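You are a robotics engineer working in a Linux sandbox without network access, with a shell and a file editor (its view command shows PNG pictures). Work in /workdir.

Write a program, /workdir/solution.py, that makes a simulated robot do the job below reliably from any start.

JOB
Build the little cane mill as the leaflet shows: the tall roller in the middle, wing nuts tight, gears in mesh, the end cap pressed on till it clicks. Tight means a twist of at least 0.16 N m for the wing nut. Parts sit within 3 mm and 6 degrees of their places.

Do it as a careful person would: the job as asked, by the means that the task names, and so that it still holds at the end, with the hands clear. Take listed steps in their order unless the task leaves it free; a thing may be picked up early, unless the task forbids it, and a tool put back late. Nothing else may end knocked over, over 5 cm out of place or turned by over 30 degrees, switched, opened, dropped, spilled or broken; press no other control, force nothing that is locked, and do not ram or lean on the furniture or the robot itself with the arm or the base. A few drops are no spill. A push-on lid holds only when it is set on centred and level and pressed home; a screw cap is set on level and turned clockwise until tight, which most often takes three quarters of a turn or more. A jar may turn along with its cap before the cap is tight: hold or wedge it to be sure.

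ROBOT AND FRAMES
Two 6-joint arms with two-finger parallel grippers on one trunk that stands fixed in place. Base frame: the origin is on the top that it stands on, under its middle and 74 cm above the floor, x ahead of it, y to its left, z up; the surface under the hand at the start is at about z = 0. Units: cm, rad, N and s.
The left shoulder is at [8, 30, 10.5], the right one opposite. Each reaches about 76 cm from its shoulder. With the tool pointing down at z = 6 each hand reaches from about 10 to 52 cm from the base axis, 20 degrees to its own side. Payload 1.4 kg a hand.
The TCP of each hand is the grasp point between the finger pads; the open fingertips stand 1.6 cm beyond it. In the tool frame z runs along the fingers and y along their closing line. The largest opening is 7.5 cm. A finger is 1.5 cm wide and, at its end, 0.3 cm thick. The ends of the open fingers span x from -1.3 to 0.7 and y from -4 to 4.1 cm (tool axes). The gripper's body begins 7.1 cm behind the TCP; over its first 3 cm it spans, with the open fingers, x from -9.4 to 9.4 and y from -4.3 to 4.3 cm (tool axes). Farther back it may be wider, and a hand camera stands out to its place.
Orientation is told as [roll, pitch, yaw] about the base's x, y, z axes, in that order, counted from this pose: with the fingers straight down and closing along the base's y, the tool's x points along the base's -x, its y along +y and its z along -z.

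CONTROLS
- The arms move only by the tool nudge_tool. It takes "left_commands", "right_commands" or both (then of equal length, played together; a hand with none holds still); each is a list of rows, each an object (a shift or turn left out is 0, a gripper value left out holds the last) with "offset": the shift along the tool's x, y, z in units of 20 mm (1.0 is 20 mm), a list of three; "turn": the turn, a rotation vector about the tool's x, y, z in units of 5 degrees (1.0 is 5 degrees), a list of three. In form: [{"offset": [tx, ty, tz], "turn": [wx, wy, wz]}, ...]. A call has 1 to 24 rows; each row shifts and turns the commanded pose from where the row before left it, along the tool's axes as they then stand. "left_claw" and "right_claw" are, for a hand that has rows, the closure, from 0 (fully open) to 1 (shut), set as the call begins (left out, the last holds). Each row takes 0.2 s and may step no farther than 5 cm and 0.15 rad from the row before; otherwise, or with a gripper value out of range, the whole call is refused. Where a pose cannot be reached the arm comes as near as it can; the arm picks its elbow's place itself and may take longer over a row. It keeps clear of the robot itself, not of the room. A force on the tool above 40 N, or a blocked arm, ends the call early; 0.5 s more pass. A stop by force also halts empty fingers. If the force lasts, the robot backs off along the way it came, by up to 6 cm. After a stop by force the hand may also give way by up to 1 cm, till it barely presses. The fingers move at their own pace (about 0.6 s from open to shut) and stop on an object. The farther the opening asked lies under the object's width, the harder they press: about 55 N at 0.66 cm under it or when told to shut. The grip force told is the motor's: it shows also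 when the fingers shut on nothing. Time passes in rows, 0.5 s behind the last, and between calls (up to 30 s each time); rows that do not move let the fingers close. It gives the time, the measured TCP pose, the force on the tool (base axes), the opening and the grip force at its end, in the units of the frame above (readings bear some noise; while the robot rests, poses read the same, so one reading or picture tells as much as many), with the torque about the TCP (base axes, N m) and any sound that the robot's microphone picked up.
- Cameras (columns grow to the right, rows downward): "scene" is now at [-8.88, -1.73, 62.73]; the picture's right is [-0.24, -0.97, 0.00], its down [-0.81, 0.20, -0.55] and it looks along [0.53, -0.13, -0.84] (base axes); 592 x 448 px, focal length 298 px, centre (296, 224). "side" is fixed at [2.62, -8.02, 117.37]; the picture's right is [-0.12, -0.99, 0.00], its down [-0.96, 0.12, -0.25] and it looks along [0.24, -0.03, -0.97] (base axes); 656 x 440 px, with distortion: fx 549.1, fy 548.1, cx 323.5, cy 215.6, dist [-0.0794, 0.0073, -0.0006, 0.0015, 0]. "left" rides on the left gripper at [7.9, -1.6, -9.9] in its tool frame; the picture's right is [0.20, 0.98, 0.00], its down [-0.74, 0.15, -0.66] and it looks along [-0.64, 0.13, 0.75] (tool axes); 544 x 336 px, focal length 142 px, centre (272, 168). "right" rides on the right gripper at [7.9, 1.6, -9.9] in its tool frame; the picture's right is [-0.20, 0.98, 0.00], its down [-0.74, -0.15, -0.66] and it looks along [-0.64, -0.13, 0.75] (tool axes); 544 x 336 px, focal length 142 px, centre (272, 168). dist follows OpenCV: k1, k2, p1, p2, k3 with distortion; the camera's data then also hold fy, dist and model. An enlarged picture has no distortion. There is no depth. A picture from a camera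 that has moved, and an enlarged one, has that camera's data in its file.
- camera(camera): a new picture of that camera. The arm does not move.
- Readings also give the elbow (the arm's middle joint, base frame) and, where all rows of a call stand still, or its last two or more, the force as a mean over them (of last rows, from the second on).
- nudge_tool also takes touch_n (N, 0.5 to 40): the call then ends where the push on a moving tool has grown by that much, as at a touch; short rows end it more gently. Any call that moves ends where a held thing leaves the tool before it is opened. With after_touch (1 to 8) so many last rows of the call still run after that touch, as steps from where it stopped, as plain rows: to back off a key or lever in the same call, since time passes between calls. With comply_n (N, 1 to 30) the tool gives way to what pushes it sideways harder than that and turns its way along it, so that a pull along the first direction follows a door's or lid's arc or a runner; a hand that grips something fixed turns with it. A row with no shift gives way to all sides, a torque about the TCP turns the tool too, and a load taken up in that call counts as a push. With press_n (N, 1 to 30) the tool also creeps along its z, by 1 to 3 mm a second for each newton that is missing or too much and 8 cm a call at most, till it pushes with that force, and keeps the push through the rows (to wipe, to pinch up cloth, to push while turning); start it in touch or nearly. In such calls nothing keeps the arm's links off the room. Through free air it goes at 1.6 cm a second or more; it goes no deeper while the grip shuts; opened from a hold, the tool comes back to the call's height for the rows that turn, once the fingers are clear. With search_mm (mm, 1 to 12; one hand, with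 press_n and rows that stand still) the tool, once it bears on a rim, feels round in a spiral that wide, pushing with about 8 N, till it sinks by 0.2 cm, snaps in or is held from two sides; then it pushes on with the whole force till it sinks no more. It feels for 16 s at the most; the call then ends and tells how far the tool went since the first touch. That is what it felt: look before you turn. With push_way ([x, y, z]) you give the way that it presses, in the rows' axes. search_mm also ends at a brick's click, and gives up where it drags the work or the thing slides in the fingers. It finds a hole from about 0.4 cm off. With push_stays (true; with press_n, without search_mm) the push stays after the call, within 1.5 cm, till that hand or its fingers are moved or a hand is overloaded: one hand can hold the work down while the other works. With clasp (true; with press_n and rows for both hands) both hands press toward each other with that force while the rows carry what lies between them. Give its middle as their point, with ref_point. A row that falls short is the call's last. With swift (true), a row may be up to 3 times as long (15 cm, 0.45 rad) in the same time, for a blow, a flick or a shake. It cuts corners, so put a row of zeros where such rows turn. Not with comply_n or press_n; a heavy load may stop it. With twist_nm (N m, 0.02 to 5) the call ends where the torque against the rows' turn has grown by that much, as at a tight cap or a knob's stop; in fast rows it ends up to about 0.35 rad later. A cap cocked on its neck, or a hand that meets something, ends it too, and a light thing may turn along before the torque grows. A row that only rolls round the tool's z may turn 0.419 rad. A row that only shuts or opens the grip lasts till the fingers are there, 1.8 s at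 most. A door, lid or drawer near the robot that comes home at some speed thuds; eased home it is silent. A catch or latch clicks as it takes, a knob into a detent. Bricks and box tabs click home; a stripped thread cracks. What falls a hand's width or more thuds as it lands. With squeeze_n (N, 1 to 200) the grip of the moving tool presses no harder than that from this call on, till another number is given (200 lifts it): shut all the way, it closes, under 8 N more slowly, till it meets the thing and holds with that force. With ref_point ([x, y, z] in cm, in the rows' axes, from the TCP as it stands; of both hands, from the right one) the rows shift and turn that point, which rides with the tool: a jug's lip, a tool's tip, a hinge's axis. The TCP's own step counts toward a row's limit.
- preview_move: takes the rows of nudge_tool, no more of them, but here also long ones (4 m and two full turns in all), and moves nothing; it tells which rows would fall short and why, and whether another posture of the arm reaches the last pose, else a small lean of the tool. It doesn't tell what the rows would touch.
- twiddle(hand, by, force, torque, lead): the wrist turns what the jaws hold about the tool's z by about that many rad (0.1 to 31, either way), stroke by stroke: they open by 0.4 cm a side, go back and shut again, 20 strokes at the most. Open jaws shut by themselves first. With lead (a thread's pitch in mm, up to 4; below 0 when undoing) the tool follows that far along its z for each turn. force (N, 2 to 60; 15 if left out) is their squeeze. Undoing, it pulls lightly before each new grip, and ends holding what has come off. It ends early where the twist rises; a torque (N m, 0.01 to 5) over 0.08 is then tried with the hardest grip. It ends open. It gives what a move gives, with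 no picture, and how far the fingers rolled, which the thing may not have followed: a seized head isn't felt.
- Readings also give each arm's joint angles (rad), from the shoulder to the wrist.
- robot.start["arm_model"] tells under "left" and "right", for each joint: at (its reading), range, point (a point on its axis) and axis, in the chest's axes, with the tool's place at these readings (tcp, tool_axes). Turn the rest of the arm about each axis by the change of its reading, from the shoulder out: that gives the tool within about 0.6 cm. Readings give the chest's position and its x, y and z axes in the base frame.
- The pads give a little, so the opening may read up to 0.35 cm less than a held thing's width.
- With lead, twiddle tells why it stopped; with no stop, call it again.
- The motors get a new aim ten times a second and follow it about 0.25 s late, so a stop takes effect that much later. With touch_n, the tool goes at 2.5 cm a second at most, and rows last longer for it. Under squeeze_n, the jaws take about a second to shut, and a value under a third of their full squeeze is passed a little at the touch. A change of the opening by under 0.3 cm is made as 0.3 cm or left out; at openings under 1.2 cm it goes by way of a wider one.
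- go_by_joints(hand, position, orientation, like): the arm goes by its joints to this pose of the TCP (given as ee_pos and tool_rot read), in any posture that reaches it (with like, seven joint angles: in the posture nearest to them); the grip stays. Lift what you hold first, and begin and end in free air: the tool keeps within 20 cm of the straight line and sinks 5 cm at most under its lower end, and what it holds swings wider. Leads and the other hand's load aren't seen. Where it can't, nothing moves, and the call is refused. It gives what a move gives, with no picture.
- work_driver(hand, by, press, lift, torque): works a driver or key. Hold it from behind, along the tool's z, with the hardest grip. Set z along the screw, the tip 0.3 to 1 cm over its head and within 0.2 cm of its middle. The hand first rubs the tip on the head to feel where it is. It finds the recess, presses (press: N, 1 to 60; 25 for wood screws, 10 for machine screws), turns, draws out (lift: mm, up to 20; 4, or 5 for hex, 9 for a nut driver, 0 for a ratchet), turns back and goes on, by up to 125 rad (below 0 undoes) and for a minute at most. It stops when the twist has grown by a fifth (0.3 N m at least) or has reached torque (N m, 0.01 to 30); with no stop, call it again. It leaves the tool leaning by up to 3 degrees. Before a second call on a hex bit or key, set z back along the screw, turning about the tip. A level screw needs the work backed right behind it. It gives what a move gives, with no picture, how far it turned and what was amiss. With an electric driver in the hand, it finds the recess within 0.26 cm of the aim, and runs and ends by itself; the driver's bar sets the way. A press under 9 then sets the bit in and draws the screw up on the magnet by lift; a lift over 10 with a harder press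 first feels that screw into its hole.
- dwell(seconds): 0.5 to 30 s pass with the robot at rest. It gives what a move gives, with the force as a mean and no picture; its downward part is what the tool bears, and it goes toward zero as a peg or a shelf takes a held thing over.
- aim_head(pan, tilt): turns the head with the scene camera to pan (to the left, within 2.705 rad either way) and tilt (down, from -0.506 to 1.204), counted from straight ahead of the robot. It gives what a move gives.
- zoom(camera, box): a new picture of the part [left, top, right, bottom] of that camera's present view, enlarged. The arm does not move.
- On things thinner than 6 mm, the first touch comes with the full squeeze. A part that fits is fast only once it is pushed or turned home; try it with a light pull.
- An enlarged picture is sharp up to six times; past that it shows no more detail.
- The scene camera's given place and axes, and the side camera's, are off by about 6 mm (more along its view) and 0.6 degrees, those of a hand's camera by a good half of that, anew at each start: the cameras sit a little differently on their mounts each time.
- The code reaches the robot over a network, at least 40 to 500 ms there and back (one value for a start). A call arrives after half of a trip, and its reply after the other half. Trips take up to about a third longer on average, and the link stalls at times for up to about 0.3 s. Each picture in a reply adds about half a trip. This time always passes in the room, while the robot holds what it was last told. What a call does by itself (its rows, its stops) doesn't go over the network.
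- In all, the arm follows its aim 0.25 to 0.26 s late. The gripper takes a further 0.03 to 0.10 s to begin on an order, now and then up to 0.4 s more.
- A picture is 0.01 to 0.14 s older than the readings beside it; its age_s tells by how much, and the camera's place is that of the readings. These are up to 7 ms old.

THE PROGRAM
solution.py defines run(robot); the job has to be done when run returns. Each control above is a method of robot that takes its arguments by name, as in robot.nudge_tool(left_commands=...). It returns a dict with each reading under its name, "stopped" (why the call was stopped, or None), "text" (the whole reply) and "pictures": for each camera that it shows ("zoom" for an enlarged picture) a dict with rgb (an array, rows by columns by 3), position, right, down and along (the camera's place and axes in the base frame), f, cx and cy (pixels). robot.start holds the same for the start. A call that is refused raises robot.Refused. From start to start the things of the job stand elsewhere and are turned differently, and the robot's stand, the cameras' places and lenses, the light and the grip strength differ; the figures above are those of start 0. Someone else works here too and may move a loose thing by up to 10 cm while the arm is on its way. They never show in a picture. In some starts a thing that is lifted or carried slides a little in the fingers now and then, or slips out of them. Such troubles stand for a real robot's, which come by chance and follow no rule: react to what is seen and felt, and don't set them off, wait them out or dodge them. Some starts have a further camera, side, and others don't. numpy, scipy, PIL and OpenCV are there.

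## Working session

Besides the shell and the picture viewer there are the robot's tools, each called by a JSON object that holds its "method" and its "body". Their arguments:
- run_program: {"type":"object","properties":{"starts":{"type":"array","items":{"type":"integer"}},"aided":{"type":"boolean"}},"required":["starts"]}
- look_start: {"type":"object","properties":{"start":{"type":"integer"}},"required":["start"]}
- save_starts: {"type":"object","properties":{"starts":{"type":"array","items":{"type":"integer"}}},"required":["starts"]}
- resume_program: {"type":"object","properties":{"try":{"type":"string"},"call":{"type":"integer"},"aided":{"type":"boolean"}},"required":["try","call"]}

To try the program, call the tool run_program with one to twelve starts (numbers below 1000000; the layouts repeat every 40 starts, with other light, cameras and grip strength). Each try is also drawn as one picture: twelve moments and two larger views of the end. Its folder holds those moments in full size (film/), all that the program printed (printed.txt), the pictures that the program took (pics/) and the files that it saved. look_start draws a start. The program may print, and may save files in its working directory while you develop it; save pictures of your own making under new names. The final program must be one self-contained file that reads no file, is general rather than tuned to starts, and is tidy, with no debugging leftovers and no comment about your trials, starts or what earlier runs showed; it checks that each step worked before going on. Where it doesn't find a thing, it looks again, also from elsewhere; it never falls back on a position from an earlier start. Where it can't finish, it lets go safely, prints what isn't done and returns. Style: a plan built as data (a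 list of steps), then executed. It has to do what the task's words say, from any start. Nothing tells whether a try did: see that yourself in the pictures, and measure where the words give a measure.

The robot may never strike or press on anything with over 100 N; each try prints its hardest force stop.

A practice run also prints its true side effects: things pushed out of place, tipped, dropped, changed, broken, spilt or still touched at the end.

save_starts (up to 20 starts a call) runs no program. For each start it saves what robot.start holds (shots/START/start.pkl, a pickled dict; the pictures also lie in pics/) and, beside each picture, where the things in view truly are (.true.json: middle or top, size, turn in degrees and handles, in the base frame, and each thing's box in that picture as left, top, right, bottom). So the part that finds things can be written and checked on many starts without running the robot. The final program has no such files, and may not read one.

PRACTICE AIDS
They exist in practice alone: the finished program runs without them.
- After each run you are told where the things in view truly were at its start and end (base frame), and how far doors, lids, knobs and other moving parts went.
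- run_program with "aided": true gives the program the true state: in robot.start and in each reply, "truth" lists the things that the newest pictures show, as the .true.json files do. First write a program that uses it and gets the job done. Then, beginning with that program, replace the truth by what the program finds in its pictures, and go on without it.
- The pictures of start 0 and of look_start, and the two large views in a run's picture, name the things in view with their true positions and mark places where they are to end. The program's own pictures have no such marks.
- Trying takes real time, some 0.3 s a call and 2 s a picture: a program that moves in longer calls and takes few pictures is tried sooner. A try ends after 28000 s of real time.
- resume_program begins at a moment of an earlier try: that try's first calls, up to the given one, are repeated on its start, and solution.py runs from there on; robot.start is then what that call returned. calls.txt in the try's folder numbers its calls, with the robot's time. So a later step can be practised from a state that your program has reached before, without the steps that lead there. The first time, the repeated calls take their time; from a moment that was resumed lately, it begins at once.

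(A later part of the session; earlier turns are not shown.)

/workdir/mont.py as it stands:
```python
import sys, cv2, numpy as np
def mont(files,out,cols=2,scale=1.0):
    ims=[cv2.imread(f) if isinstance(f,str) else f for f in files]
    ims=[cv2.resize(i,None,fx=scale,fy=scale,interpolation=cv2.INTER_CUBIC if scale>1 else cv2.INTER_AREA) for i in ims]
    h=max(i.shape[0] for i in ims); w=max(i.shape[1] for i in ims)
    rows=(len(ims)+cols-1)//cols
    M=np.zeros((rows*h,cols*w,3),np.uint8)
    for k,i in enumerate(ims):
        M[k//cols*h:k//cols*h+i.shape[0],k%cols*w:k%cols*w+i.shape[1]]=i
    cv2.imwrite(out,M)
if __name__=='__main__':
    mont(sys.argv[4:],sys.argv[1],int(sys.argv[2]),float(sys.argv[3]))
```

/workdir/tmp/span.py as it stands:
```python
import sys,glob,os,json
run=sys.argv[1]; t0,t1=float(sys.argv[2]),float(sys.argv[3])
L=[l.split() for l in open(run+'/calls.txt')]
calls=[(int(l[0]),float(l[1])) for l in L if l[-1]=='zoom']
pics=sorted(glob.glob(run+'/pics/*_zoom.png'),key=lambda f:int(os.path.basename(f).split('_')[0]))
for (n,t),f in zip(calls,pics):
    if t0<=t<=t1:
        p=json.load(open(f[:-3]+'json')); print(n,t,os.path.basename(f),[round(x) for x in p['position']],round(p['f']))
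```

{"method": "run_program", "body": {"starts": [415,416,417,418,419,420,421,422]}}

```text
start 415: the program ran to its end; ended at 1662 s after 1172 calls; force stops 0; side effects: none; picture: runs/071_start415/film.png
truly, at the start (base frame, cm): bronze bush middle [46.2, 33.0, 1.2], turned -63.0 degrees; side roller middle [36.8, 26.6, 7.1], turned -157.0 degrees; iron gear middle [46.5, -32.0, 2.4], turned -90.0 degrees; bronze bush middle [18.8, 12.3, 1.2], turned 14.0 degrees; king roller middle [46.5, 8.0, 8.9], turned -90.0 degrees; iron gear middle [35.9, -57.2, 2.1], turned 25.0 degrees; bronze bush middle [27.4, 20.0, 2.4], turned -2.0 degrees; side roller middle [46.5, 17.0, 7.2], turned -90.0 degrees; iron gear middle [44.9, -58.6, 1.8], turned 161.0 degrees; spacer tube middle [27.0, 16.0, 5.0], turned -90.0 degrees; spacer tube middle [27.0, 8.0, 5.0], turned -90.0 degrees; bridge plate middle [47.5, -12.0, 2.5], turned -90.0 degrees; mill crank middle [36.5, -40.7, 4.7], turned -90.0 degrees; wing nut middle [17.1, -23.0, 0.9], turned 94.0 degrees; wing nut middle [24.8, -57.4, 1.1], turned -18.0 degrees; end cap middle [23.7, -49.3, 2.0], turned -31.0 degrees
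truly, at the end (base frame, cm): bronze bush middle [32.5, -6.9, 3.5], turned -78.0 degrees; side roller middle [32.5, -6.9, 8.5], turned 108.0 degrees; iron gear middle [32.6, -11.8, 13.5], turned -30.0 degrees; bronze bush middle [32.5, -12.0, 3.5], turned -25.0 degrees; king roller middle [32.6, -11.9, 10.2], turned 150.0 degrees; iron gear middle [32.6, -16.9, 13.5], turned 135.0 degrees; bronze bush middle [32.5, -16.9, 3.5], turned -105.0 degrees; side roller middle [32.5, -16.9, 8.5], turned -107.0 degrees; iron gear middle [32.5, -6.9, 13.5], turned -134.0 degrees; spacer tube middle [32.5, -1.2, 7.5], turned 138.0 degrees; spacer tube middle [32.5, -22.8, 7.5], turned -132.0 degrees; bridge plate middle [32.6, -11.9, 11.8], turned -90.0 degrees; mill crank middle [38.6, -8.3, 17.8], turned 30.0 degrees; wing nut middle [32.5, -1.2, 13.3], turned -42.0 degrees; wing nut middle [32.5, -22.8, 13.3], turned -71.0 degrees; end cap middle [32.7, -11.8, 17.5], turned 29.0 degrees
1162 s, start the left wing nut: the wing nut slipped out of the fingers. Clearing up and looking again.
The mill is built.

start 416: the program ran to its end; ended at 2070 s after 1795 calls; force stops 3, the hardest at 48 N; side effects: none; picture: runs/071_start416/film.png
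truly, at the start (base frame, cm): bronze bush middle [33.8, 39.4, 2.4], turned 153.0 degrees; side roller middle [35.0, 35.7, 3.5], turned 92.0 degrees; iron gear middle [43.5, -33.9, 2.4], turned 150.0 degrees; bronze bush middle [23.2, 33.9, 2.4], turned 19.0 degrees; king roller middle [63.2, 34.1, 2.3], turned 90.0 degrees; iron gear middle [32.6, -47.9, 1.9], turned 162.0 degrees; bronze bush middle [18.1, 1.9, 1.2], turned 109.0 degrees; side roller middle [53.7, 25.4, 5.9], turned -19.0 degrees; iron gear middle [44.8, -49.6, 1.2], turned 47.0 degrees; spacer tube middle [27.0, 26.0, 5.0], turned -90.0 degrees; spacer tube middle [27.0, 18.0, 5.0], turned -90.0 degrees; bridge plate middle [47.5, -2.0, 2.5], turned -90.0 degrees; mill crank middle [36.5, -30.7, 4.7], turned -90.0 degrees; wing nut middle [22.6, -19.5, 2.3], turned 149.0 degrees; wing nut middle [21.7, -43.2, 2.3], turned -65.0 degrees; end cap middle [28.0, -31.6, 2.0], turned -83.0 degrees
truly, at the end (base frame, cm): bronze bush middle [32.6, -6.9, 3.5], turned 120.0 degrees; side roller middle [32.7, 3.1, 8.5], turned -17.0 degrees; iron gear middle [32.7, -1.8, 13.5], turned 151.0 degrees; bronze bush middle [32.7, 3.1, 3.5], turned 90.0 degrees; king roller middle [32.7, -1.9, 10.2], turned -29.0 degrees; iron gear middle [32.7, 3.1, 13.5], turned -75.0 degrees; bronze bush middle [32.6, -1.9, 3.5], turned 150.0 degrees; side roller middle [32.6, -6.9, 8.5], turned -107.0 degrees; iron gear middle [32.7, -6.9, 13.5], turned 75.0 degrees; spacer tube middle [32.7, 8.9, 7.5], turned -135.0 degrees; spacer tube middle [32.6, -12.6, 7.5], turned -1.0 degrees; bridge plate middle [32.6, -1.8, 11.8], turned -90.0 degrees; mill crank middle [38.7, 1.8, 17.7], turned 31.0 degrees; wing nut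 middle [32.6, -12.7, 13.3], turned 49.0 degrees; wing nut middle [32.6, 8.9, 13.3], turned -112.0 degrees; end cap middle [32.8, -1.8, 17.5], turned -82.0 degrees
227 s, put in the right bush: the bush is no longer where it was. Clearing up and looking again.
692 s, put in the left roller: the side roller doesn't go in. Clearing up and looking again.
926 s, put in the left roller: the side roller in the hand can't be made out. Clearing up and looking again.
947 s, put in the left roller: the left arm fell short of its way (None). Clearing up and looking again.
The mill is built.

start 417: the program ran to its end; ended at 1872 s after 1147 calls; force stops 0; side effects: none; picture: runs/071_start417/film.png
truly, at the start (base frame, cm): bronze bush middle [37.8, 37.9, 1.2], turned 150.0 degrees; side roller middle [42.3, 39.7, 2.3], turned 157.0 degrees; iron gear middle [37.9, -35.4, 2.4], turned 2.0 degrees; bronze bush middle [34.7, 23.2, 2.4], turned -113.0 degrees; king roller middle [46.5, 8.0, 8.9], turned -90.0 degrees; iron gear middle [48.3, -59.7, 1.2], turned 51.0 degrees; bronze bush middle [32.4, 3.7, 2.4], turned 87.0 degrees; side roller middle [52.4, 8.7, 3.5], turned 32.0 degrees; iron gear middle [46.5, -50.0, 2.4], turned -90.0 degrees; spacer tube middle [27.0, 16.0, 5.0], turned -90.0 degrees; spacer tube middle [27.0, 8.0, 5.0], turned -90.0 degrees; bridge plate middle [47.5, -12.0, 2.5], turned -90.0 degrees; mill crank middle [36.7, -53.6, 4.4], turned -70.0 degrees; wing nut middle [29.2, -35.7, 2.3], turned 119.0 degrees; wing nut middle [21.8, -52.0, 2.3], turned -32.0 degrees; end cap middle [23.8, -39.2, 2.0], turned 127.0 degrees
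truly, at the end (base frame, cm): bronze bush middle [32.5, -7.0, 3.5], turned -45.0 degrees; side roller middle [32.5, -7.1, 8.5], turned 106.0 degrees; iron gear middle [32.6, -11.9, 13.5], turned 90.0 degrees; bronze bush middle [32.5, -17.0, 3.5], turned -142.0 degrees; king roller middle [32.6, -11.9, 10.2], turned 149.0 degrees; iron gear middle [32.5, -7.0, 13.5], turned 104.0 degrees; bronze bush middle [32.5, -12.0, 3.5], turned 48.0 degrees; side roller middle [32.6, -16.9, 8.5], turned -137.0 degrees; iron gear middle [32.6, -17.0, 13.5], turned -76.0 degrees; spacer tube middle [32.6, -1.2, 7.5], turned -105.0 degrees; spacer tube middle [32.5, -22.8, 7.5], turned -132.0 degrees; bridge plate middle [32.6, -12.0, 11.8], turned -90.0 degrees; mill crank middle [38.6, -8.5, 17.8], turned 30.0 degrees; wing nut middle [32.5, -22.8, 13.3], turned 33.0 degrees; wing nut middle [32.5, -1.2, 13.3], turned 64.0 degrees; end cap middle [32.7, -11.9, 17.5], turned 142.0 degrees
The mill is built.

start 418: the program ran to its end; ended at 2832 s after 1736 calls; force stops 0; side effects: none; picture: runs/071_start418/film.png
truly, at the start (base frame, cm): bronze bush middle [31.9, 43.2, 1.2], turned -165.0 degrees; side roller middle [53.7, 28.5, 5.9], turned -61.0 degrees; iron gear middle [44.7, -29.4, 2.4], turned 146.0 degrees; bronze bush middle [13.1, 10.0, 1.2], turned 13.0 degrees; king roller middle [57.7, 23.8, 2.5], turned 112.0 degrees; iron gear middle [38.1, -44.3, 2.4], turned 85.0 degrees; bronze bush middle [21.3, 33.9, 2.4], turned -131.0 degrees; side roller middle [46.5, 27.0, 7.2], turned -90.0 degrees; iron gear middle [46.5, -40.0, 2.4], turned -90.0 degrees; spacer tube middle [27.0, 26.0, 5.0], turned -90.0 degrees; spacer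 tube middle [27.0, 18.0, 5.0], turned -90.0 degrees; bridge plate middle [47.5, -2.0, 2.5], turned -90.0 degrees; mill crank middle [32.9, -25.2, 4.7], turned 62.0 degrees; wing nut middle [17.9, -23.0, 1.1], turned -1.0 degrees; wing nut middle [21.1, -41.8, 2.3], turned 75.0 degrees; end cap middle [25.9, -47.8, 0.8], turned -107.0 degrees
truly, at the end (base frame, cm): bronze bush middle [32.5, -6.9, 3.5], turned -30.0 degrees; side roller middle [46.5, 36.0, 7.2], turned -46.0 degrees; iron gear middle [44.7, -29.4, 2.4], turned 146.0 degrees; bronze bush middle [32.5, 2.7, 4.4], turned -179.0 degrees; king roller middle [32.6, -1.9, 10.2], turned 156.0 degrees; iron gear middle [38.1, -44.3, 2.4], turned 85.0 degrees; bronze bush middle [32.5, -1.9, 3.5], turned 156.0 degrees; side roller middle [32.5, -6.9, 8.5], turned 179.0 degrees; iron gear middle [46.5, -40.0, 2.4], turned -90.0 degrees; spacer tube middle [27.0, 26.0, 5.0], turned -90.0 degrees; spacer tube middle [27.0, 18.0, 5.0], turned -90.0 degrees; bridge plate middle [47.5, -2.0, 2.5], turned -90.0 degrees; mill crank middle [32.9, -25.2, 4.7], turned 62.0 degrees; wing nut middle [17.9, -23.0, 1.1], turned -1.0 degrees; wing nut middle [21.1, -41.8, 2.3], turned 75.0 degrees; end cap middle [25.9, -47.8, 0.8], turned -107.0 degrees
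893 s, put in the right roller: the bush is no longer in its place. Clearing up and looking again.
1046 s, put in the left bush: no bush is in sight. Clearing up and looking again.
1208 s, put in the left bush: no bush is in sight. Clearing up and looking again.
1362 s, put in the left bush: no bush is in sight. Clearing up and looking again.
1525 s, put in the left bush: no bush is in sight. Clearing up and looking again.
1690 s, put in the left bush: no bush is in sight. Clearing up and looking again.
1850 s, put in the left bush: no bush is in sight. Clearing up and looking again.
2008 s, put in the left bush: no bush is in sight. Clearing up and looking again.
2179 s, put in the left bush: no bush is in sight. Clearing up and looking again.
2346 s, put in the left bush: no bush is in sight. Clearing up and looking again.
2508 s, put in the left bush: no bush is in sight. Clearing up and looking again.
2660 s, put in the left bush: no bush is in sight. Clearing up and looking again.
Stopped: no bush is in sight. Not done: put in the left bush; put in the left roller; put on the right spacer; put on the left spacer; put on the bridge; start the right wing nut; tighten the right wing nut; start the left wing nut; tighten the left wing nut; put on the middle gear; mesh the right gear; mesh the left gear; put on the crank; press on the end cap.

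start 419: the program ran to its end; ended at 1644 s after 1124 calls; force stops 0; side effects: none; picture: runs/071_start419/film.png
truly, at the start (base frame, cm): bronze bush middle [44.1, 21.0, 2.4], turned 54.0 degrees; side roller middle [33.8, 22.8, 5.9], turned -130.0 degrees; iron gear middle [48.3, -40.9, 2.4], turned -55.0 degrees; bronze bush middle [34.2, -2.6, 2.4], turned -152.0 degrees; king roller middle [52.2, 19.0, 8.8], turned -51.0 degrees; iron gear middle [47.5, -68.2, 1.9], turned 1.0 degrees; bronze bush middle [22.6, 14.3, 2.4], turned 146.0 degrees; side roller middle [56.8, 10.8, 2.8], turned -58.0 degrees; iron gear middle [36.8, -69.9, 1.2], turned -113.0 degrees; spacer tube middle [27.0, 6.0, 5.0], turned -90.0 degrees; spacer tube middle [27.0, -2.0, 5.0], turned -90.0 degrees; bridge plate middle [47.5, -22.0, 2.5], turned -90.0 degrees; mill crank middle [36.1, -50.5, 4.7], turned 13.0 degrees; wing nut middle [23.5, -42.0, 2.3], turned -13.0 degrees; wing nut middle [20.3, -62.3, 2.3], turned 75.0 degrees; end cap middle [26.2, -64.8, 2.0], turned -37.0 degrees
truly, at the end (base frame, cm): bronze bush middle [32.6, -17.0, 3.5], turned -127.0 degrees; side roller middle [32.6, -27.0, 8.5], turned -133.0 degrees; iron gear middle [32.6, -22.0, 13.5], turned -89.0 degrees; bronze bush middle [32.5, -22.0, 3.5], turned -178.0 degrees; king roller middle [32.6, -22.0, 10.2], turned -89.0 degrees; iron gear middle [32.6, -17.0, 13.5], turned 15.0 degrees; bronze bush middle [32.6, -27.0, 3.5], turned 147.0 degrees; side roller middle [32.6, -17.0, 8.5], turned -163.0 degrees; iron gear middle [32.6, -27.0, 13.5], turned -14.0 degrees; spacer tube middle [32.6, -11.2, 7.5], turned -103.0 degrees; spacer tube middle [32.5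, -32.8, 7.5], turned -149.0 degrees; bridge plate middle [32.6, -22.0, 11.8], turned -90.0 degrees; mill crank middle [38.6, -18.4, 17.8], turned 31.0 degrees; wing nut middle [32.5, -11.2, 13.3], turned -43.0 degrees; wing nut middle [32.5, -32.8, 13.3], turned 3.0 degrees; end cap middle [32.7, -21.9, 17.5], turned 25.0 degrees
1365 s, mesh the right gear: the right arm fell short of its way (stopped in row 4 (right hand): the held thing left the tool; the commanded pose is now the measured one). Clearing up and looking again.
The mill is built.

start 420: the program ran to its end; ended at 1484 s after 1116 calls; force stops 0; side effects: none; picture: runs/071_start420/film.png
truly, at the start (base frame, cm): bronze bush middle [32.7, 28.1, 2.4], turned -125.0 degrees; side roller middle [49.1, 31.4, 7.1], turned -27.0 degrees; iron gear middle [46.1, -37.2, 2.4], turned -40.0 degrees; bronze bush middle [22.7, 15.7, 2.4], turned 103.0 degrees; king roller middle [46.5, 8.0, 8.9], turned -90.0 degrees; iron gear middle [49.1, -50.8, 2.4], turned 175.0 degrees; bronze bush middle [22.8, 24.3, 2.4], turned -6.0 degrees; side roller middle [46.5, 17.0, 7.2], turned -90.0 degrees; iron gear middle [33.9, -55.4, 2.4], turned -62.0 degrees; spacer tube middle [27.0, 16.0, 5.0], turned -90.0 degrees; spacer tube middle [27.0, 8.0, 5.0], turned -90.0 degrees; bridge plate middle [47.5, -12.0, 2.5], turned -90.0 degrees; mill crank middle [32.9, -37.8, 4.7], turned 100.0 degrees; wing nut middle [17.1, -27.1, 1.1], turned -118.0 degrees; wing nut middle [25.2, -57.4, 1.1], turned 36.0 degrees; end cap middle [17.3, -47.3, 0.8], turned 128.0 degrees
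truly, at the end (base frame, cm): bronze bush middle [32.4, -12.0, 3.5], turned -179.0 degrees; side roller middle [32.4, -6.9, 8.5], turned -106.0 degrees; iron gear middle [32.5, -12.0, 13.5], turned 30.0 degrees; bronze bush middle [32.4, -17.0, 3.5], turned 100.0 degrees; king roller middle [32.4, -12.0, 10.2], turned 150.0 degrees; iron gear middle [32.5, -7.0, 13.5], turned -105.0 degrees; bronze bush middle [32.5, -7.0, 3.5], turned -78.0 degrees; side roller middle [32.4, -17.0, 8.5], turned -42.0 degrees; iron gear middle [32.4, -16.9, 13.5], turned 16.0 degrees; spacer tube middle [32.5, -1.2, 7.5], turned -89.0 degrees; spacer tube middle [32.4, -22.8, 7.5], turned -132.0 degrees; bridge plate middle [32.4, -12.0, 11.8], turned -90.0 degrees; mill crank middle [38.4, -8.5, 17.8], turned 30.0 degrees; wing nut middle [32.5, -1.2, 13.3], turned -134.0 degrees; wing nut middle [32.5, -22.8, 13.3], turned 122.0 degrees; end cap middle [32.5, -11.9, 17.5], turned -81.0 degrees
The mill is built.

start 421: the program ran to its end; ended at 2063 s after 1394 calls; force stops 0; side effects: none; picture: runs/071_start421/film.png
truly, at the start (base frame, cm): bronze bush middle [34.3, 26.6, 1.2], turned 94.0 degrees; side roller middle [42.4, 20.8, 7.1], turned -106.0 degrees; iron gear middle [46.5, -42.0, 2.4], turned -90.0 degrees; bronze bush middle [22.4, 13.3, 2.4], turned -54.0 degrees; king roller middle [51.9, 14.3, 8.8], turned 27.0 degrees; iron gear middle [46.5, -51.0, 2.4], turned -90.0 degrees; bronze bush middle [40.4, 4.7, 2.4], turned 60.0 degrees; side roller middle [62.3, 5.5, 2.3], turned -91.0 degrees; iron gear middle [36.6, -68.0, 1.9], turned -101.0 degrees; spacer tube middle [27.0, 6.0, 5.0], turned -90.0 degrees; spacer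 tube middle [27.0, -2.0, 5.0], turned -90.0 degrees; bridge plate middle [47.5, -22.0, 2.5], turned -90.0 degrees; mill crank middle [40.6, -55.0, 4.7], turned 88.0 degrees; wing nut middle [17.2, -45.7, 1.1], turned -119.0 degrees; wing nut middle [29.2, -65.0, 2.3], turned 100.0 degrees; end cap middle [20.6, -55.0, 2.0], turned 169.0 degrees
truly, at the end (base frame, cm): bronze bush middle [32.5, -16.9, 3.5], turned -73.0 degrees; side roller middle [32.5, -26.9, 8.5], turned 134.0 degrees; iron gear middle [32.5, -22.0, 13.5], turned -89.0 degrees; bronze bush middle [32.5, -22.0, 3.5], turned -136.0 degrees; king roller middle [32.5, -22.0, 10.2], turned -29.0 degrees; iron gear middle [32.6, -27.0, 13.5], turned -46.0 degrees; bronze bush middle [32.5, -27.0, 3.5], turned 14.0 degrees; side roller middle [32.5, -16.9, 8.5], turned -43.0 degrees; iron gear middle [32.5, -16.9, 13.5], turned 15.0 degrees; spacer tube middle [32.5, -11.1, 7.5], turned -117.0 degrees; spacer tube middle [32.5, -32.8, 7.5], turned -146.0 degrees; bridge plate middle [32.5, -22.0, 11.8], turned -90.0 degrees; mill crank middle [38.4, -18.5, 17.8], turned 31.0 degrees; wing nut middle [32.5, -11.2, 13.3], turned 48.0 degrees; wing nut middle [32.5, -32.8, 13.3], turned 93.0 degrees; end cap middle [32.5, -22.0, 17.5], turned -114.0 degrees
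846 s, put on the bridge: the bridge slipped out of the fingers. Clearing up and looking again.
1164 s, start the left wing nut: the right arm fell short of its way (stopped in row 11 (right hand): the held thing left the tool; the commanded pose is now the measured one). Clearing up and looking again.
1312 s, start the left wing nut: the grip on the wing nut missed. Clearing up and looking again.
1376 s, start the left wing nut: the grip on the wing nut missed. Clearing up and looking again.
1478 s, start the left wing nut: the wing nut slipped out of the fingers. Clearing up and looking again.
The mill is built.

start 422: the program ran to its end; ended at 1758 s after 1106 calls; force stops 0; side effects: none; picture: runs/071_start422/film.png
truly, at the start (base frame, cm): bronze bush middle [41.8, 18.4, 2.4], turned 156.0 degrees; side roller middle [51.5, 15.9, 7.1], turned -70.0 degrees; iron gear middle [46.5, -42.0, 2.4], turned -90.0 degrees; bronze bush middle [25.0, -6.2, 2.4], turned -84.0 degrees; king roller middle [46.5, -2.0, 8.9], turned -90.0 degrees; iron gear middle [37.0, -62.4, 2.4], turned -130.0 degrees; bronze bush middle [33.4, -1.8, 2.4], turned 136.0 degrees; side roller middle [62.0, 8.8, 2.3], turned -89.0 degrees; iron gear middle [47.1, -51.7, 2.4], turned 134.0 degrees; spacer tube middle [27.0, 6.0, 5.0], turned -90.0 degrees; spacer tube middle [27.0, -2.0, 5.0], turned -90.0 degrees; bridge plate middle [47.5, -22.0, 2.5], turned -90.0 degrees; mill crank middle [37.1, -48.9, 4.7], turned -70.0 degrees; wing nut middle [17.2, -42.7, 1.1], turned -143.0 degrees; wing nut middle [21.9, -58.2, 2.3], turned -143.0 degrees; end cap middle [30.0, -59.2, 2.0], turned 171.0 degrees
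truly, at the end (base frame, cm): bronze bush middle [32.5, -17.0, 3.5], turned 25.0 degrees; side roller middle [32.6, -26.9, 8.5], turned -78.0 degrees; iron gear middle [32.6, -21.9, 13.5], turned -30.0 degrees; bronze bush middle [32.5, -27.0, 3.5], turned -140.0 degrees; king roller middle [32.6, -21.9, 10.2], turned -90.0 degrees; iron gear middle [32.6, -26.9, 13.5], turned -75.0 degrees; bronze bush middle [32.5, -22.0, 3.5], turned 92.0 degrees; side roller middle [32.6, -17.0, 8.5], turned -108.0 degrees; iron gear middle [32.5, -16.9, 13.5], turned -165.0 degrees; spacer tube middle [32.5, -11.1, 7.5], turned -119.0 degrees; spacer tube middle [32.5, -32.8, 7.5], turned -132.0 degrees; bridge plate middle [32.6, -22.0, 11.8], turned -90.0 degrees; mill crank middle [38.6, -18.4, 17.8], turned 30.0 degrees; wing nut middle [32.5, -11.2, 13.3], turned 136.0 degrees; wing nut middle [32.5, -32.8, 13.3], turned -173.0 degrees; end cap middle [32.7, -21.9, 17.5], turned -130.0 degrees
The mill is built.
```

```bash
cd /workdir && for d in runs/071_*; do echo "== $d"; cat $d/printed.txt; done
```

```text
== runs/071_start415
1162 s, start the left wing nut: the wing nut slipped out of the fingers. Clearing up and looking again.
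The mill is built.
== runs/071_start416
227 s, put in the right bush: the bush is no longer where it was. Clearing up and looking again.
692 s, put in the left roller: the side roller doesn't go in. Clearing up and looking again.
926 s, put in the left roller: the side roller in the hand can't be made out. Clearing up and looking again.
947 s, put in the left roller: the left arm fell short of its way (None). Clearing up and looking again.
The mill is built.
== runs/071_start417
The mill is built.
== runs/071_start418
893 s, put in the right roller: the bush is no longer in its place. Clearing up and looking again.
1046 s, put in the left bush: no bush is in sight. Clearing up and looking again.
1208 s, put in the left bush: no bush is in sight. Clearing up and looking again.
1362 s, put in the left bush: no bush is in sight. Clearing up and looking again.
1525 s, put in the left bush: no bush is in sight. Clearing up and looking again.
1690 s, put in the left bush: no bush is in sight. Clearing up and looking again.
1850 s, put in the left bush: no bush is in sight. Clearing up and looking again.
2008 s, put in the left bush: no bush is in sight. Clearing up and looking again.
2179 s, put in the left bush: no bush is in sight. Clearing up and looking again.
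2346 s, put in the left bush: no bush is in sight. Clearing up and looking again.
2508 s, put in the left bush: no bush is in sight. Clearing up and looking again.
2660 s, put in the left bush: no bush is in sight. Clearing up and looking again.
Stopped: no bush is in sight. Not done: put in the left bush; put in the left roller; put on the right spacer; put on the left spacer; put on the bridge; start the right wing nut; tighten the right wing nut; start the left wing nut; tighten the left wing nut; put on the middle gear; mesh the right gear; mesh the left gear; put on the crank; press on the end cap.
== runs/071_start419
1365 s, mesh the right gear: the right arm fell short of its way (stopped in row 4 (right hand): the held thing left the tool; the commanded pose is now the measured one). Clearing up and looking again.
The mill is built.
== runs/071_start420
The mill is built.
== runs/071_start421
846 s, put on the bridge: the bridge slipped out of the fingers. Clearing up and looking again.
1164 s, start the left wing nut: the right arm fell short of its way (stopped in row 11 (right hand): the held thing left the tool; the commanded pose is now the measured one). Clearing up and looking again.
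1312 s, start the left wing nut: the grip on the wing nut missed. Clearing up and looking again.
1376 s, start the left wing nut: the grip on the wing nut missed. Clearing up and looking again.
1478 s, start the left wing nut: the wing nut slipped out of the fingers. Clearing up and looking again.
The mill is built.
== runs/071_start422
The mill is built.
```

View /workdir/runs/071_start418/film.png

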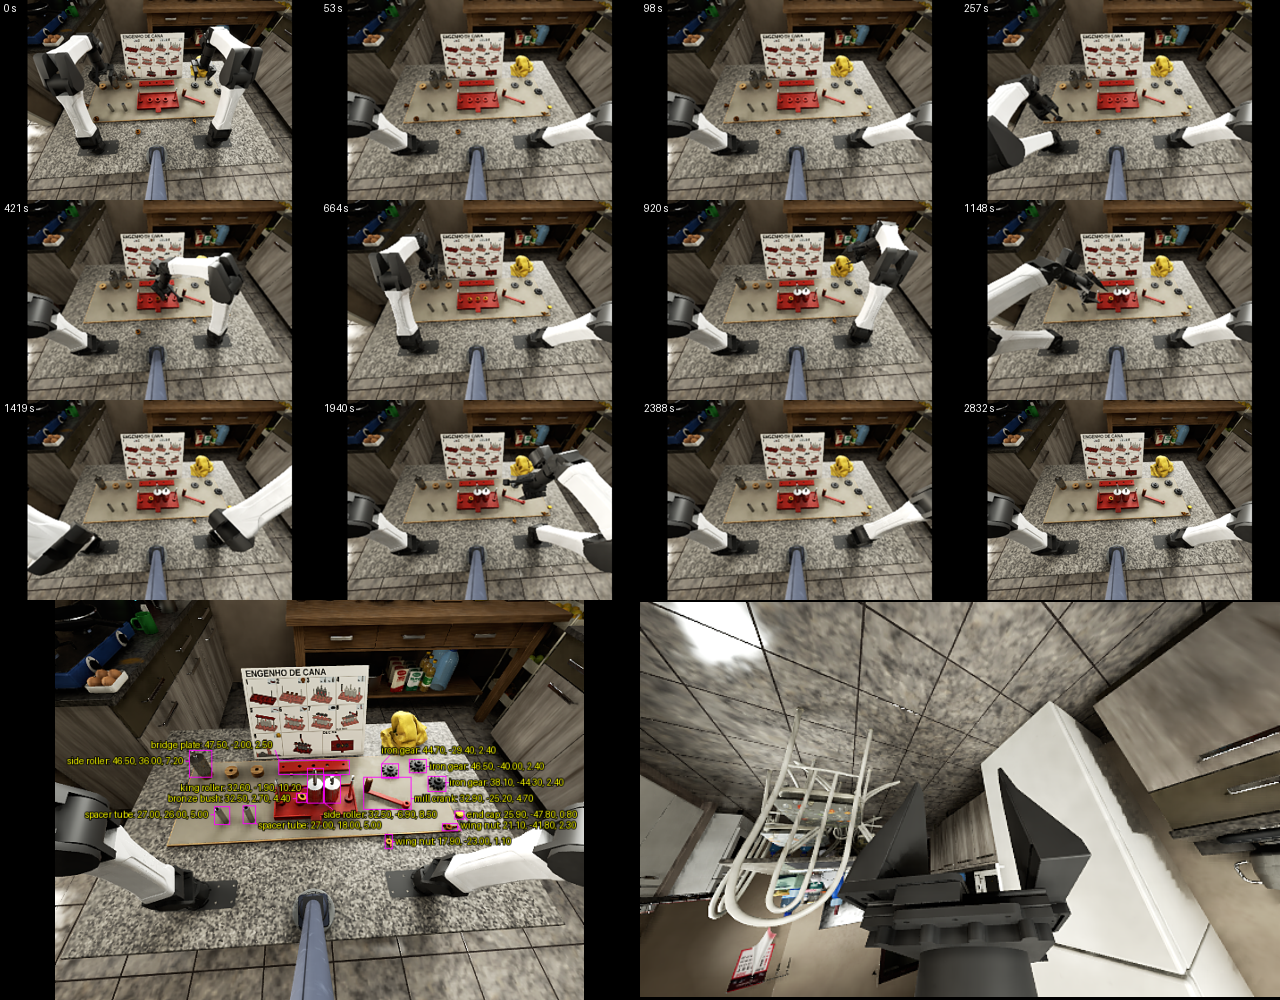

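```bash
cd /workdir && python3 tmp/span.py runs/071_start418 130 960 | awk '{printf "%s %s %s %s%s%s | ", $1,$2,substr($3,1,4),$4,$5,$6; if (NR%4==0) print ""}' | head -120
```

```text
73 136.4 093_ [14,6,26] | 75 142.4 095_ [22,25,16] | 77 148.9 098_ [29,-1,34] | 82 169.8 105_ [12,-18,28] | 
83 170.7 106_ [12,-18,28] | 86 178.4 109_ [39,-6,38] | 88 184.9 112_ [28,-34,18] | 91 191.2 115_ [33,-3,37] | 
93 195.0 118_ [27,-15,33] | 96 202.0 121_ [10,5,21] | 97 210.0 122_ [-9,0,63] | 98 210.6 124_ [7,-26,108] | 
99 211.3 125_ [-9,0,63] | 100 211.9 126_ [7,-26,108] | 101 212.6 127_ [-9,0,63] | 102 213.1 128_ [7,-26,108] | 
107 252.5 134_ [14,26,17] | 108 253.0 135_ [-9,0,63] | 109 253.6 136_ [7,-26,108] | 118 265.5 146_ [15,27,16] | 
119 266.0 147_ [-9,0,63] | 120 266.5 148_ [7,-26,108] | 122 273.2 151_ [25,4,16] | 123 273.7 152_ [-9,0,63] | 
124 274.3 153_ [7,-26,108] | 125 274.9 154_ [25,4,16] | 126 275.4 155_ [25,4,16] | 127 276.0 156_ [-9,0,63] | 
128 276.6 157_ [7,-26,108] | 130 278.6 159_ [25,4,16] | 131 279.1 160_ [25,4,16] | 132 279.6 161_ [-9,0,63] | 
133 280.3 162_ [7,-26,108] | 140 289.4 170_ [24,4,18] | 141 289.9 171_ [-9,0,63] | 142 290.5 172_ [7,-26,108] | 
143 291.3 173_ [-9,0,63] | 144 291.8 174_ [7,-26,108] | 147 320.9 178_ [32,43,18] | 148 321.4 179_ [-9,0,63] | 
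149 322.0 180_ [7,-26,108] | 156 331.6 187_ [32,41,18] | 157 332.2 188_ [-9,0,63] | 158 332.8 189_ [7,-26,108] | 
162 346.7 194_ [20,2,10] | 163 347.3 195_ [-9,0,63] | 164 347.8 196_ [7,-26,108] | 178 389.3 212_ [10,-17,16] | 
179 389.9 213_ [-9,0,63] | 180 390.4 214_ [7,-26,108] | 187 400.1 222_ [10,-16,15] | 188 400.7 223_ [-9,0,63] | 
189 401.2 224_ [7,-26,108] | 191 405.2 226_ [25,-13,16] | 192 405.8 227_ [-9,0,63] | 193 406.4 228_ [7,-26,108] | 
194 407.1 229_ [25,-13,16] | 195 407.7 230_ [25,-13,16] | 196 408.2 231_ [-9,0,63] | 197 408.7 232_ [7,-26,108] | 
200 412.2 235_ [25,-13,15] | 201 412.7 236_ [25,-13,15] | 202 413.3 237_ [-9,0,63] | 203 413.8 238_ [7,-26,108] | 
210 423.5 246_ [24,-13,18] | 211 424.1 247_ [-9,0,63] | 212 424.7 248_ [7,-26,108] | 213 425.6 249_ [-9,0,63] | 
214 426.2 250_ [7,-26,108] | 217 444.9 254_ [14,11,20] | 218 445.4 255_ [-9,0,63] | 219 445.9 256_ [7,-26,108] | 
227 456.5 264_ [12,12,19] | 228 457.1 265_ [-9,0,63] | 229 457.7 266_ [7,-26,108] | 233 469.6 271_ [8,-13,7] | 
234 470.1 272_ [-9,0,63] | 235 470.7 273_ [7,-26,108] | 247 513.4 286_ [24,12,8] | 248 513.9 287_ [-9,0,63] | 
249 514.5 288_ [7,-26,108] | 250 515.2 289_ [24,12,8] | 251 515.8 290_ [-9,0,63] | 252 516.3 291_ [7,-26,108] | 
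259 551.1 299_ [12,-5,17] | 260 551.7 300_ [-9,0,63] | 261 552.3 301_ [7,-26,108] | 268 561.8 308_ [12,-6,16] | 
269 562.3 309_ [-9,0,63] | 270 562.9 310_ [7,-26,108] | 273 568.6 314_ [13,-4,7] | 274 569.2 315_ [-9,0,63] | 
275 569.8 316_ [7,-26,108] | 288 600.5 330_ [10,17,16] | 289 601.2 331_ [-9,0,63] | 290 601.7 332_ [7,-26,108] | 
299 613.9 341_ [11,16,15] | 300 614.5 342_ [-9,0,63] | 301 615.0 343_ [7,-26,108] | 303 619.1 345_ [26,10,16] | 
304 619.6 346_ [-9,0,63] | 305 620.2 347_ [7,-26,108] | 306 620.9 348_ [26,10,16] | 307 621.4 349_ [26,10,16] | 
308 622.0 350_ [-9,0,63] | 309 622.5 351_ [7,-26,108] | 312 626.0 354_ [26,10,16] | 313 626.5 355_ [26,10,16] | 
314 627.0 356_ [-9,0,63] | 315 627.6 357_ [7,-26,108] | 322 636.6 365_ [26,11,18] | 323 637.1 366_ [-9,0,63] | 
324 637.6 367_ [7,-26,108] | 325 638.8 368_ [-9,0,63] | 326 639.3 369_ [7,-26,108] | 329 659.6 372_ [41,28,17] | 
330 660.1 373_ [-9,0,63] | 331 660.7 374_ [7,-26,108] | 339 672.3 383_ [42,28,16] | 340 672.8 384_ [-9,0,63] | 
341 673.4 385_ [7,-26,108] | 343 677.3 387_ [36,32,17] | 344 677.8 388_ [-9,0,63] | 345 678.3 389_ [7,-26,108] | 
346 679.0 390_ [36,32,17] | 347 679.6 391_ [36,32,17] | 348 680.1 392_ [-9,0,63] | 349 680.7 393_ [7,-26,108] | 
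353 684.8 397_ [36,32,17] | 354 685.4 398_ [36,32,17] | 355 685.9 399_ [-9,0,63] | 356 686.5 400_ [7,-26,108] | 
368 708.2 413_ [45,23,15] | 369 708.7 414_ [-9,0,63] | 370 709.2 415_ [7,-26,108] | 379 721.8 424_ [47,22,15] | 
380 722.3 425_ [-9,0,63] | 381 722.9 426_ [7,-26,108] | 384 733.3 429_ [13,17,13] | 385 733.9 430_ [-9,0,63] | 
386 734.5 431_ [7,-26,108] | 400 766.9 446_ [13,-8,6] | 401 767.5 447_ [-9,0,63] | 402 768.1 448_ [7,-26,108] | 
409 779.1 455_ [13,-4,7] | 410 779.6 456_ [-9,0,63] | 411 780.2 457_ [7,-26,108] | 415 789.5 462_ [31,-3,25] | 
416 790.0 463_ [-9,0,63] | 417 790.6 464_ [7,-26,108] | 418 791.2 465_ [31,-3,25] | 419 791.8 466_ [31,-3,25] | 
420 792.3 467_ [-9,0,63] | 421 792.9 468_ [7,-26,108] | 425 797.3 472_ [31,-3,24] | 426 797.8 473_ [31,-3,24] | 
427 798.4 474_ [-9,0,63] | 428 798.9 475_ [7,-26,108] | 436 810.1 483_ [29,-2,24] | 437 810.7 484_ [-9,0,63] | 
438 811.2 485_ [7,-26,108] | 439 812.1 486_ [-9,0,63] | 440 812.6 487_ [7,-26,108] | 444 831.1 492_ [34,26,18] | 
445 831.6 493_ [-9,0,63] | 446 832.2 494_ [7,-26,108] | 454 843.4 502_ [35,26,18] | 455 844.0 503_ [-9,0,63] | 
456 844.6 504_ [7,-26,108] | 460 855.2 508_ [31,3,19] | 461 855.9 509_ [-9,0,63] | 462 856.4 510_ [7,-26,108] | 
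463 857.0 511_ [31,3,19] | 464 857.5 512_ [31,3,19] | 465 858.1 513_ [-9,0,63] | 466 858.6 514_ [7,-26,108] | 
470 863.0 518_ [31,3,18] | 471 863.6 519_ [31,3,18] | 472 864.2 520_ [-9,0,63] | 473 864.7 521_ [7,-26,108] | 
477 869.0 525_ [31,3,18] | 478 869.5 527_ [31,3,18] | 479 870.1 528_ [-9,0,63] | 480 870.6 529_ [7,-26,108] | 
489 882.9 538_ [31,5,19] | 490 883.5 539_ [-9,0,63] | 491 884.0 540_ [7,-26,108] | 492 885.0 541_ [-9,0,63] | 
493 885.5 542_ [7,-26,108] | 496 893.7 545_ [34,7,33] | 497 894.2 546_ [-9,0,63] | 498 894.8 547_ [7,-26,108] | 
500 900.7 549_ [-9,0,63] | 501 901.2 550_ [7,-26,108] | 502 902.0 551_ [-9,0,63] | 503 902.6 552_ [7,-26,108] | 
504 903.1 553_ [-9,0,63] | 505 903.8 554_ [7,-26,108] | 506 904.4 555_ [-9,0,63] | 507 905.0 556_ [7,-26,108] | 
508 905.5 557_ [-9,0,63] | 509 906.2 558_ [7,-26,108] | 510 906.7 559_ [-9,0,63] | 511 907.3 560_ [7,-26,108] | 
512 907.9 561_ [-9,0,63] | 513 908.5 562_ [7,-26,108] | 514 909.1 563_ [-9,0,63] | 515 909.6 564_ [7,-26,108] | 
516 910.2 565_ [-9,0,63] | 517 910.7 566_ [7,-26,108] | 518 911.4 567_ [-9,0,63] | 519 911.9 568_ [7,-26,108] | 
520 912.5 569_ [-9,0,63] | 521 913.0 570_ [7,-26,108] | 522 913.6 571_ [-9,0,63] | 523 914.2 572_ [7,-26,108] | 
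527 924.7 577_ [35,-1,33] | 528 925.2 578_ [-9,0,63] | 529 925.7 579_ [7,-26,108] | 532 935.0 582_ [-9,0,63] | 
533 935.6 583_ [7,-26,108] | 534 936.1 584_ [-9,0,63] | 535 936.6 585_ [7,-26,108] | 536 937.2 586_ [-9,0,63] | 
537 937.8 587_ [7,-26,108] | 538 938.4 588_ [-9,0,63] | 539 938.9 589_ [7,-26,108] | 540 939.5 590_ [-9,0,63] | 
541 940.1 591_ [7,-26,108] | 542 940.8 592_ [-9,0,63] | 543 941.3 593_ [7,-26,108] | 546 948.8 596_ [-9,0,63] | 
547 949.3 597_ [7,-26,108] | 548 949.8 598_ [-9,0,63] | 549 950.4 599_ [7,-26,108] | 550 951.0 600_ [-9,0,63] | 
551 951.5 601_ [7,-26,108] | 552 952.0 602_ [-9,0,63] | 553 952.5 603_ [7,-26,108] | 554 953.1 604_ [-9,0,63] | 
555 953.7 605_ [7,-26,108] | 556 954.2 606_ [-9,0,63] | 557 954.8 607_ [7,-26,108] | 
```

```bash
cd /workdir && P=runs/071_start418/pics; L=""; for n in 353 354 355 365 366 368 369 462 465 472 483 484 486 487 508 511 518 519 525 527 538 541 542 545 577; do [ -f $P/${n}_zoom.png ] && L="$L $P/${n}_zoom.png"; done; echo $L | tr ' ' '\n' | xargs -n1 basename | tr '\n' ' '; python3 mont.py tmp/m.png 5 0.62 $L
```

```text
354_zoom.png 355_zoom.png 365_zoom.png 366_zoom.png 368_zoom.png 369_zoom.png 462_zoom.png 465_zoom.png 472_zoom.png 483_zoom.png 484_zoom.png 486_zoom.png 487_zoom.png 508_zoom.png 511_zoom.png 518_zoom.png 519_zoom.png 525_zoom.png 527_zoom.png 538_zoom.png 541_zoom.png 542_zoom.png 545_zoom.png 577_zoom.png 
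```

View /workdir/tmp/m.png

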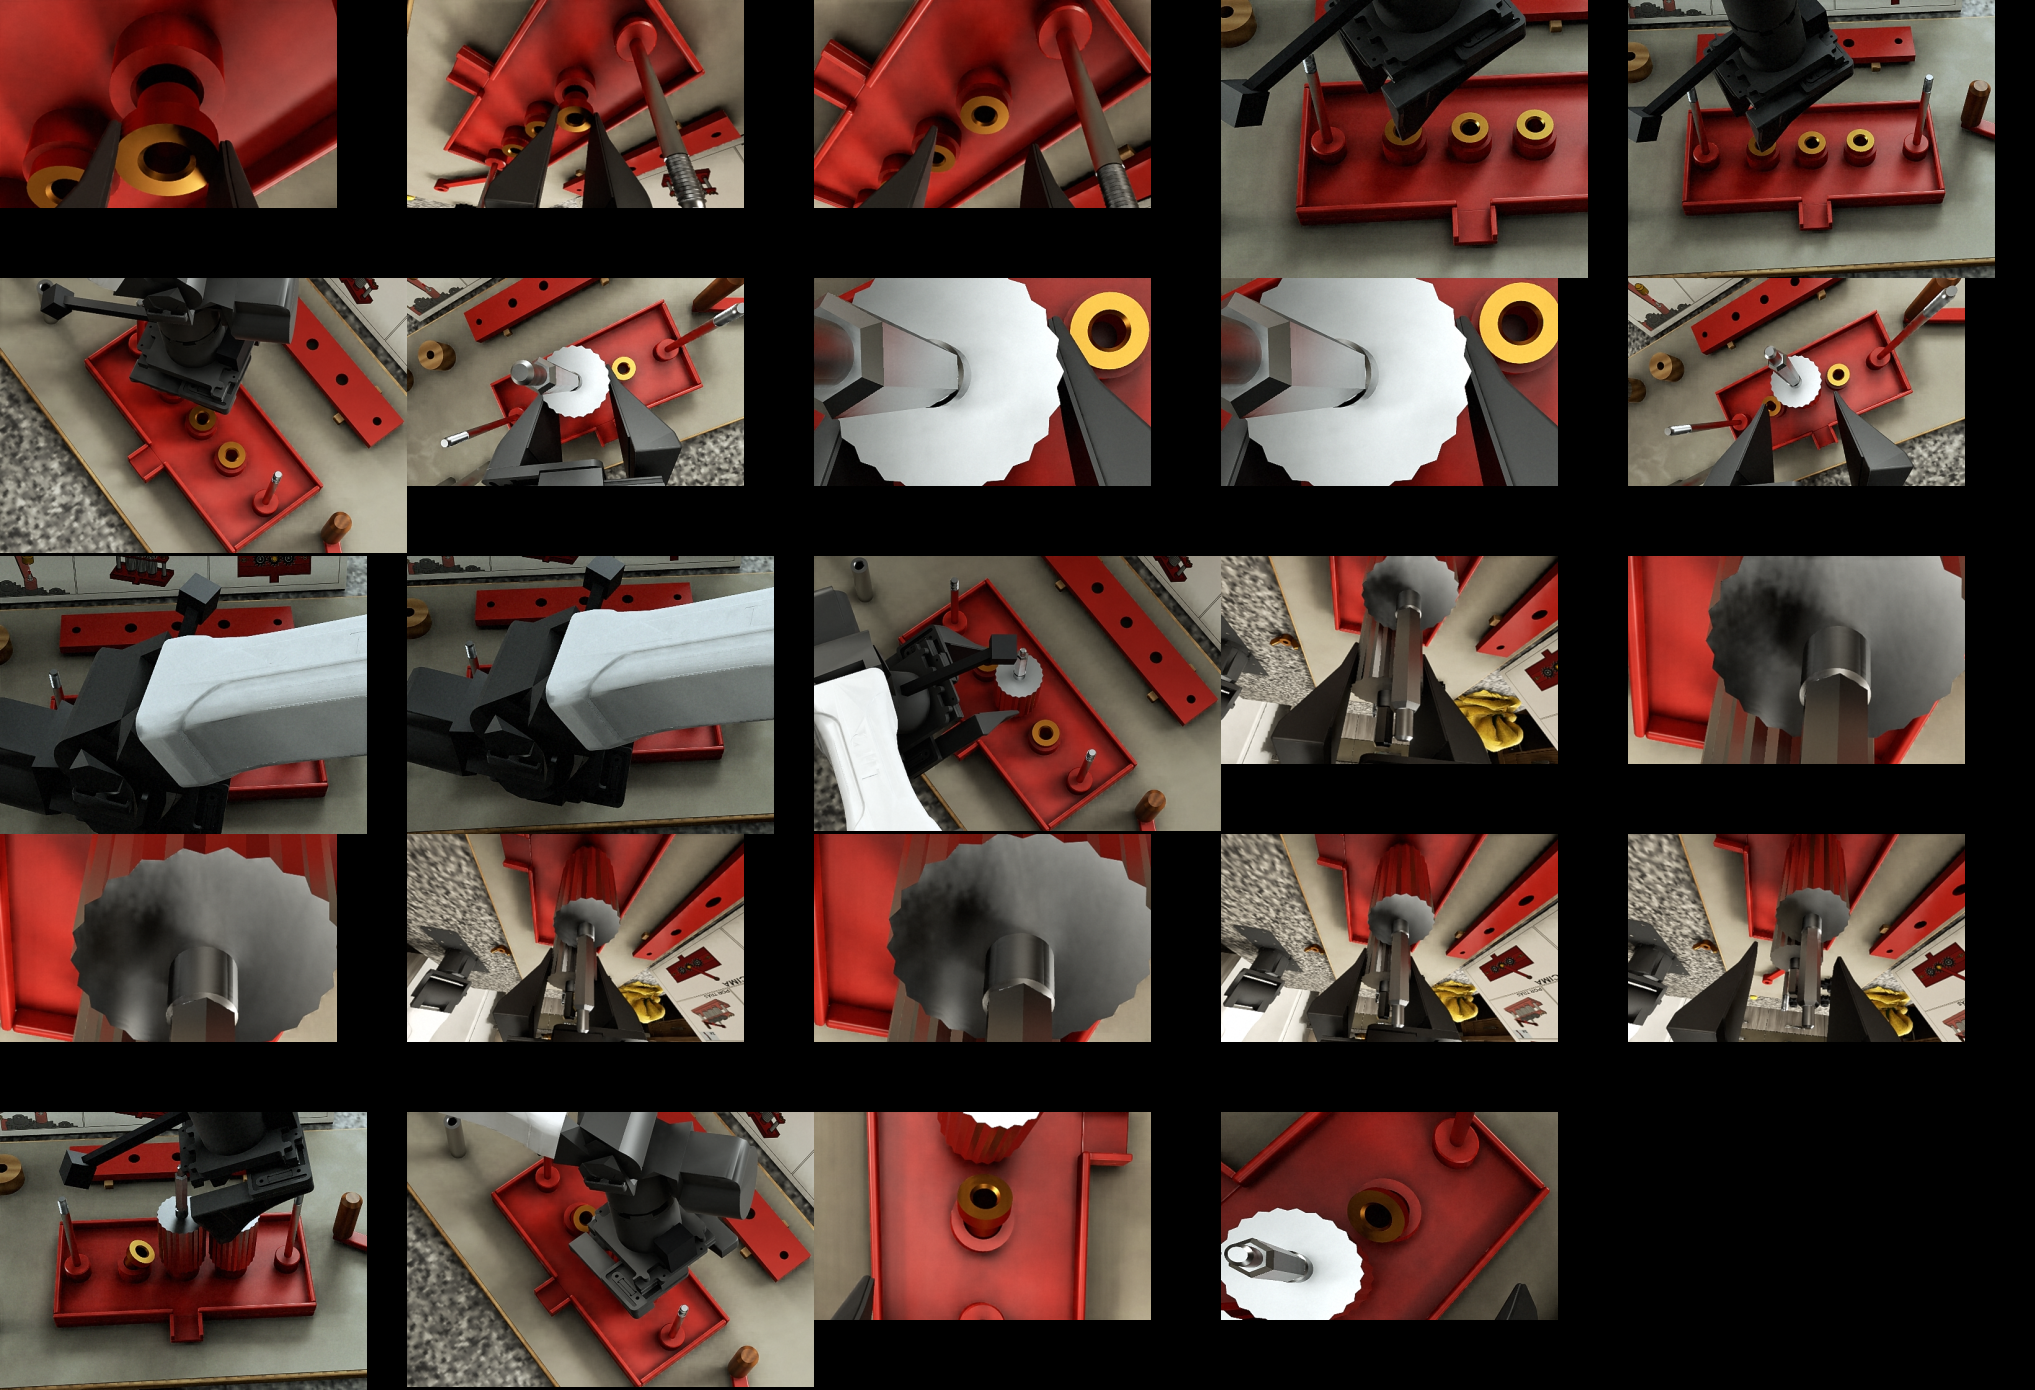

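```bash
cd /workdir && P=runs/071_start418/pics; L=""; for n in 463 464 467 468 474 475 483 485 487 509 510 513 514 520 539 540; do [ -f $P/${n}_zoom.png ] && L="$L $P/${n}_zoom.png"; done; python3 mont.py tmp/m.png 4 0.8 $L; awk '$2>=780 && $2<=900' runs/071_start418/calls.txt | grep -v zoom | tr '\n' ';'
```

```text
412 786.4 s nudge_tool;413 788.0 s nudge_tool;414 789.0 s nudge_tool;422 794.8 s nudge_tool;423 795.9 s nudge_tool;424 796.9 s nudge_tool;429 800.8 s nudge_tool;430 802.5 s nudge_tool;431 803.8 s nudge_tool;432 805.2 s nudge_tool;433 806.5 s nudge_tool;434 807.8 s nudge_tool;435 809.7 s nudge_tool;441 821.0 s nudge_tool;442 825.3 s nudge_tool;443 830.7 s nudge_tool;447 833.6 s nudge_tool;448 834.7 s nudge_tool;449 836.6 s nudge_tool;450 837.6 s nudge_tool;451 838.8 s nudge_tool;452 840.6 s nudge_tool;453 843.0 s nudge_tool;457 850.8 s nudge_tool;458 853.8 s nudge_tool;459 854.9 s nudge_tool;467 860.5 s nudge_tool;468 861.6 s nudge_tool;469 862.7 s nudge_tool;474 866.5 s nudge_tool;475 867.5 s nudge_tool;476 868.6 s nudge_tool;481 872.6 s nudge_tool;482 873.9 s nudge_tool;483 875.6 s nudge_tool;484 876.8 s nudge_tool;485 878.1 s nudge_tool;486 879.4 s nudge_tool;487 880.6 s nudge_tool;488 882.5 s nudge_tool;494 891.9 s nudge_tool;495 893.3 s nudge_tool;
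```

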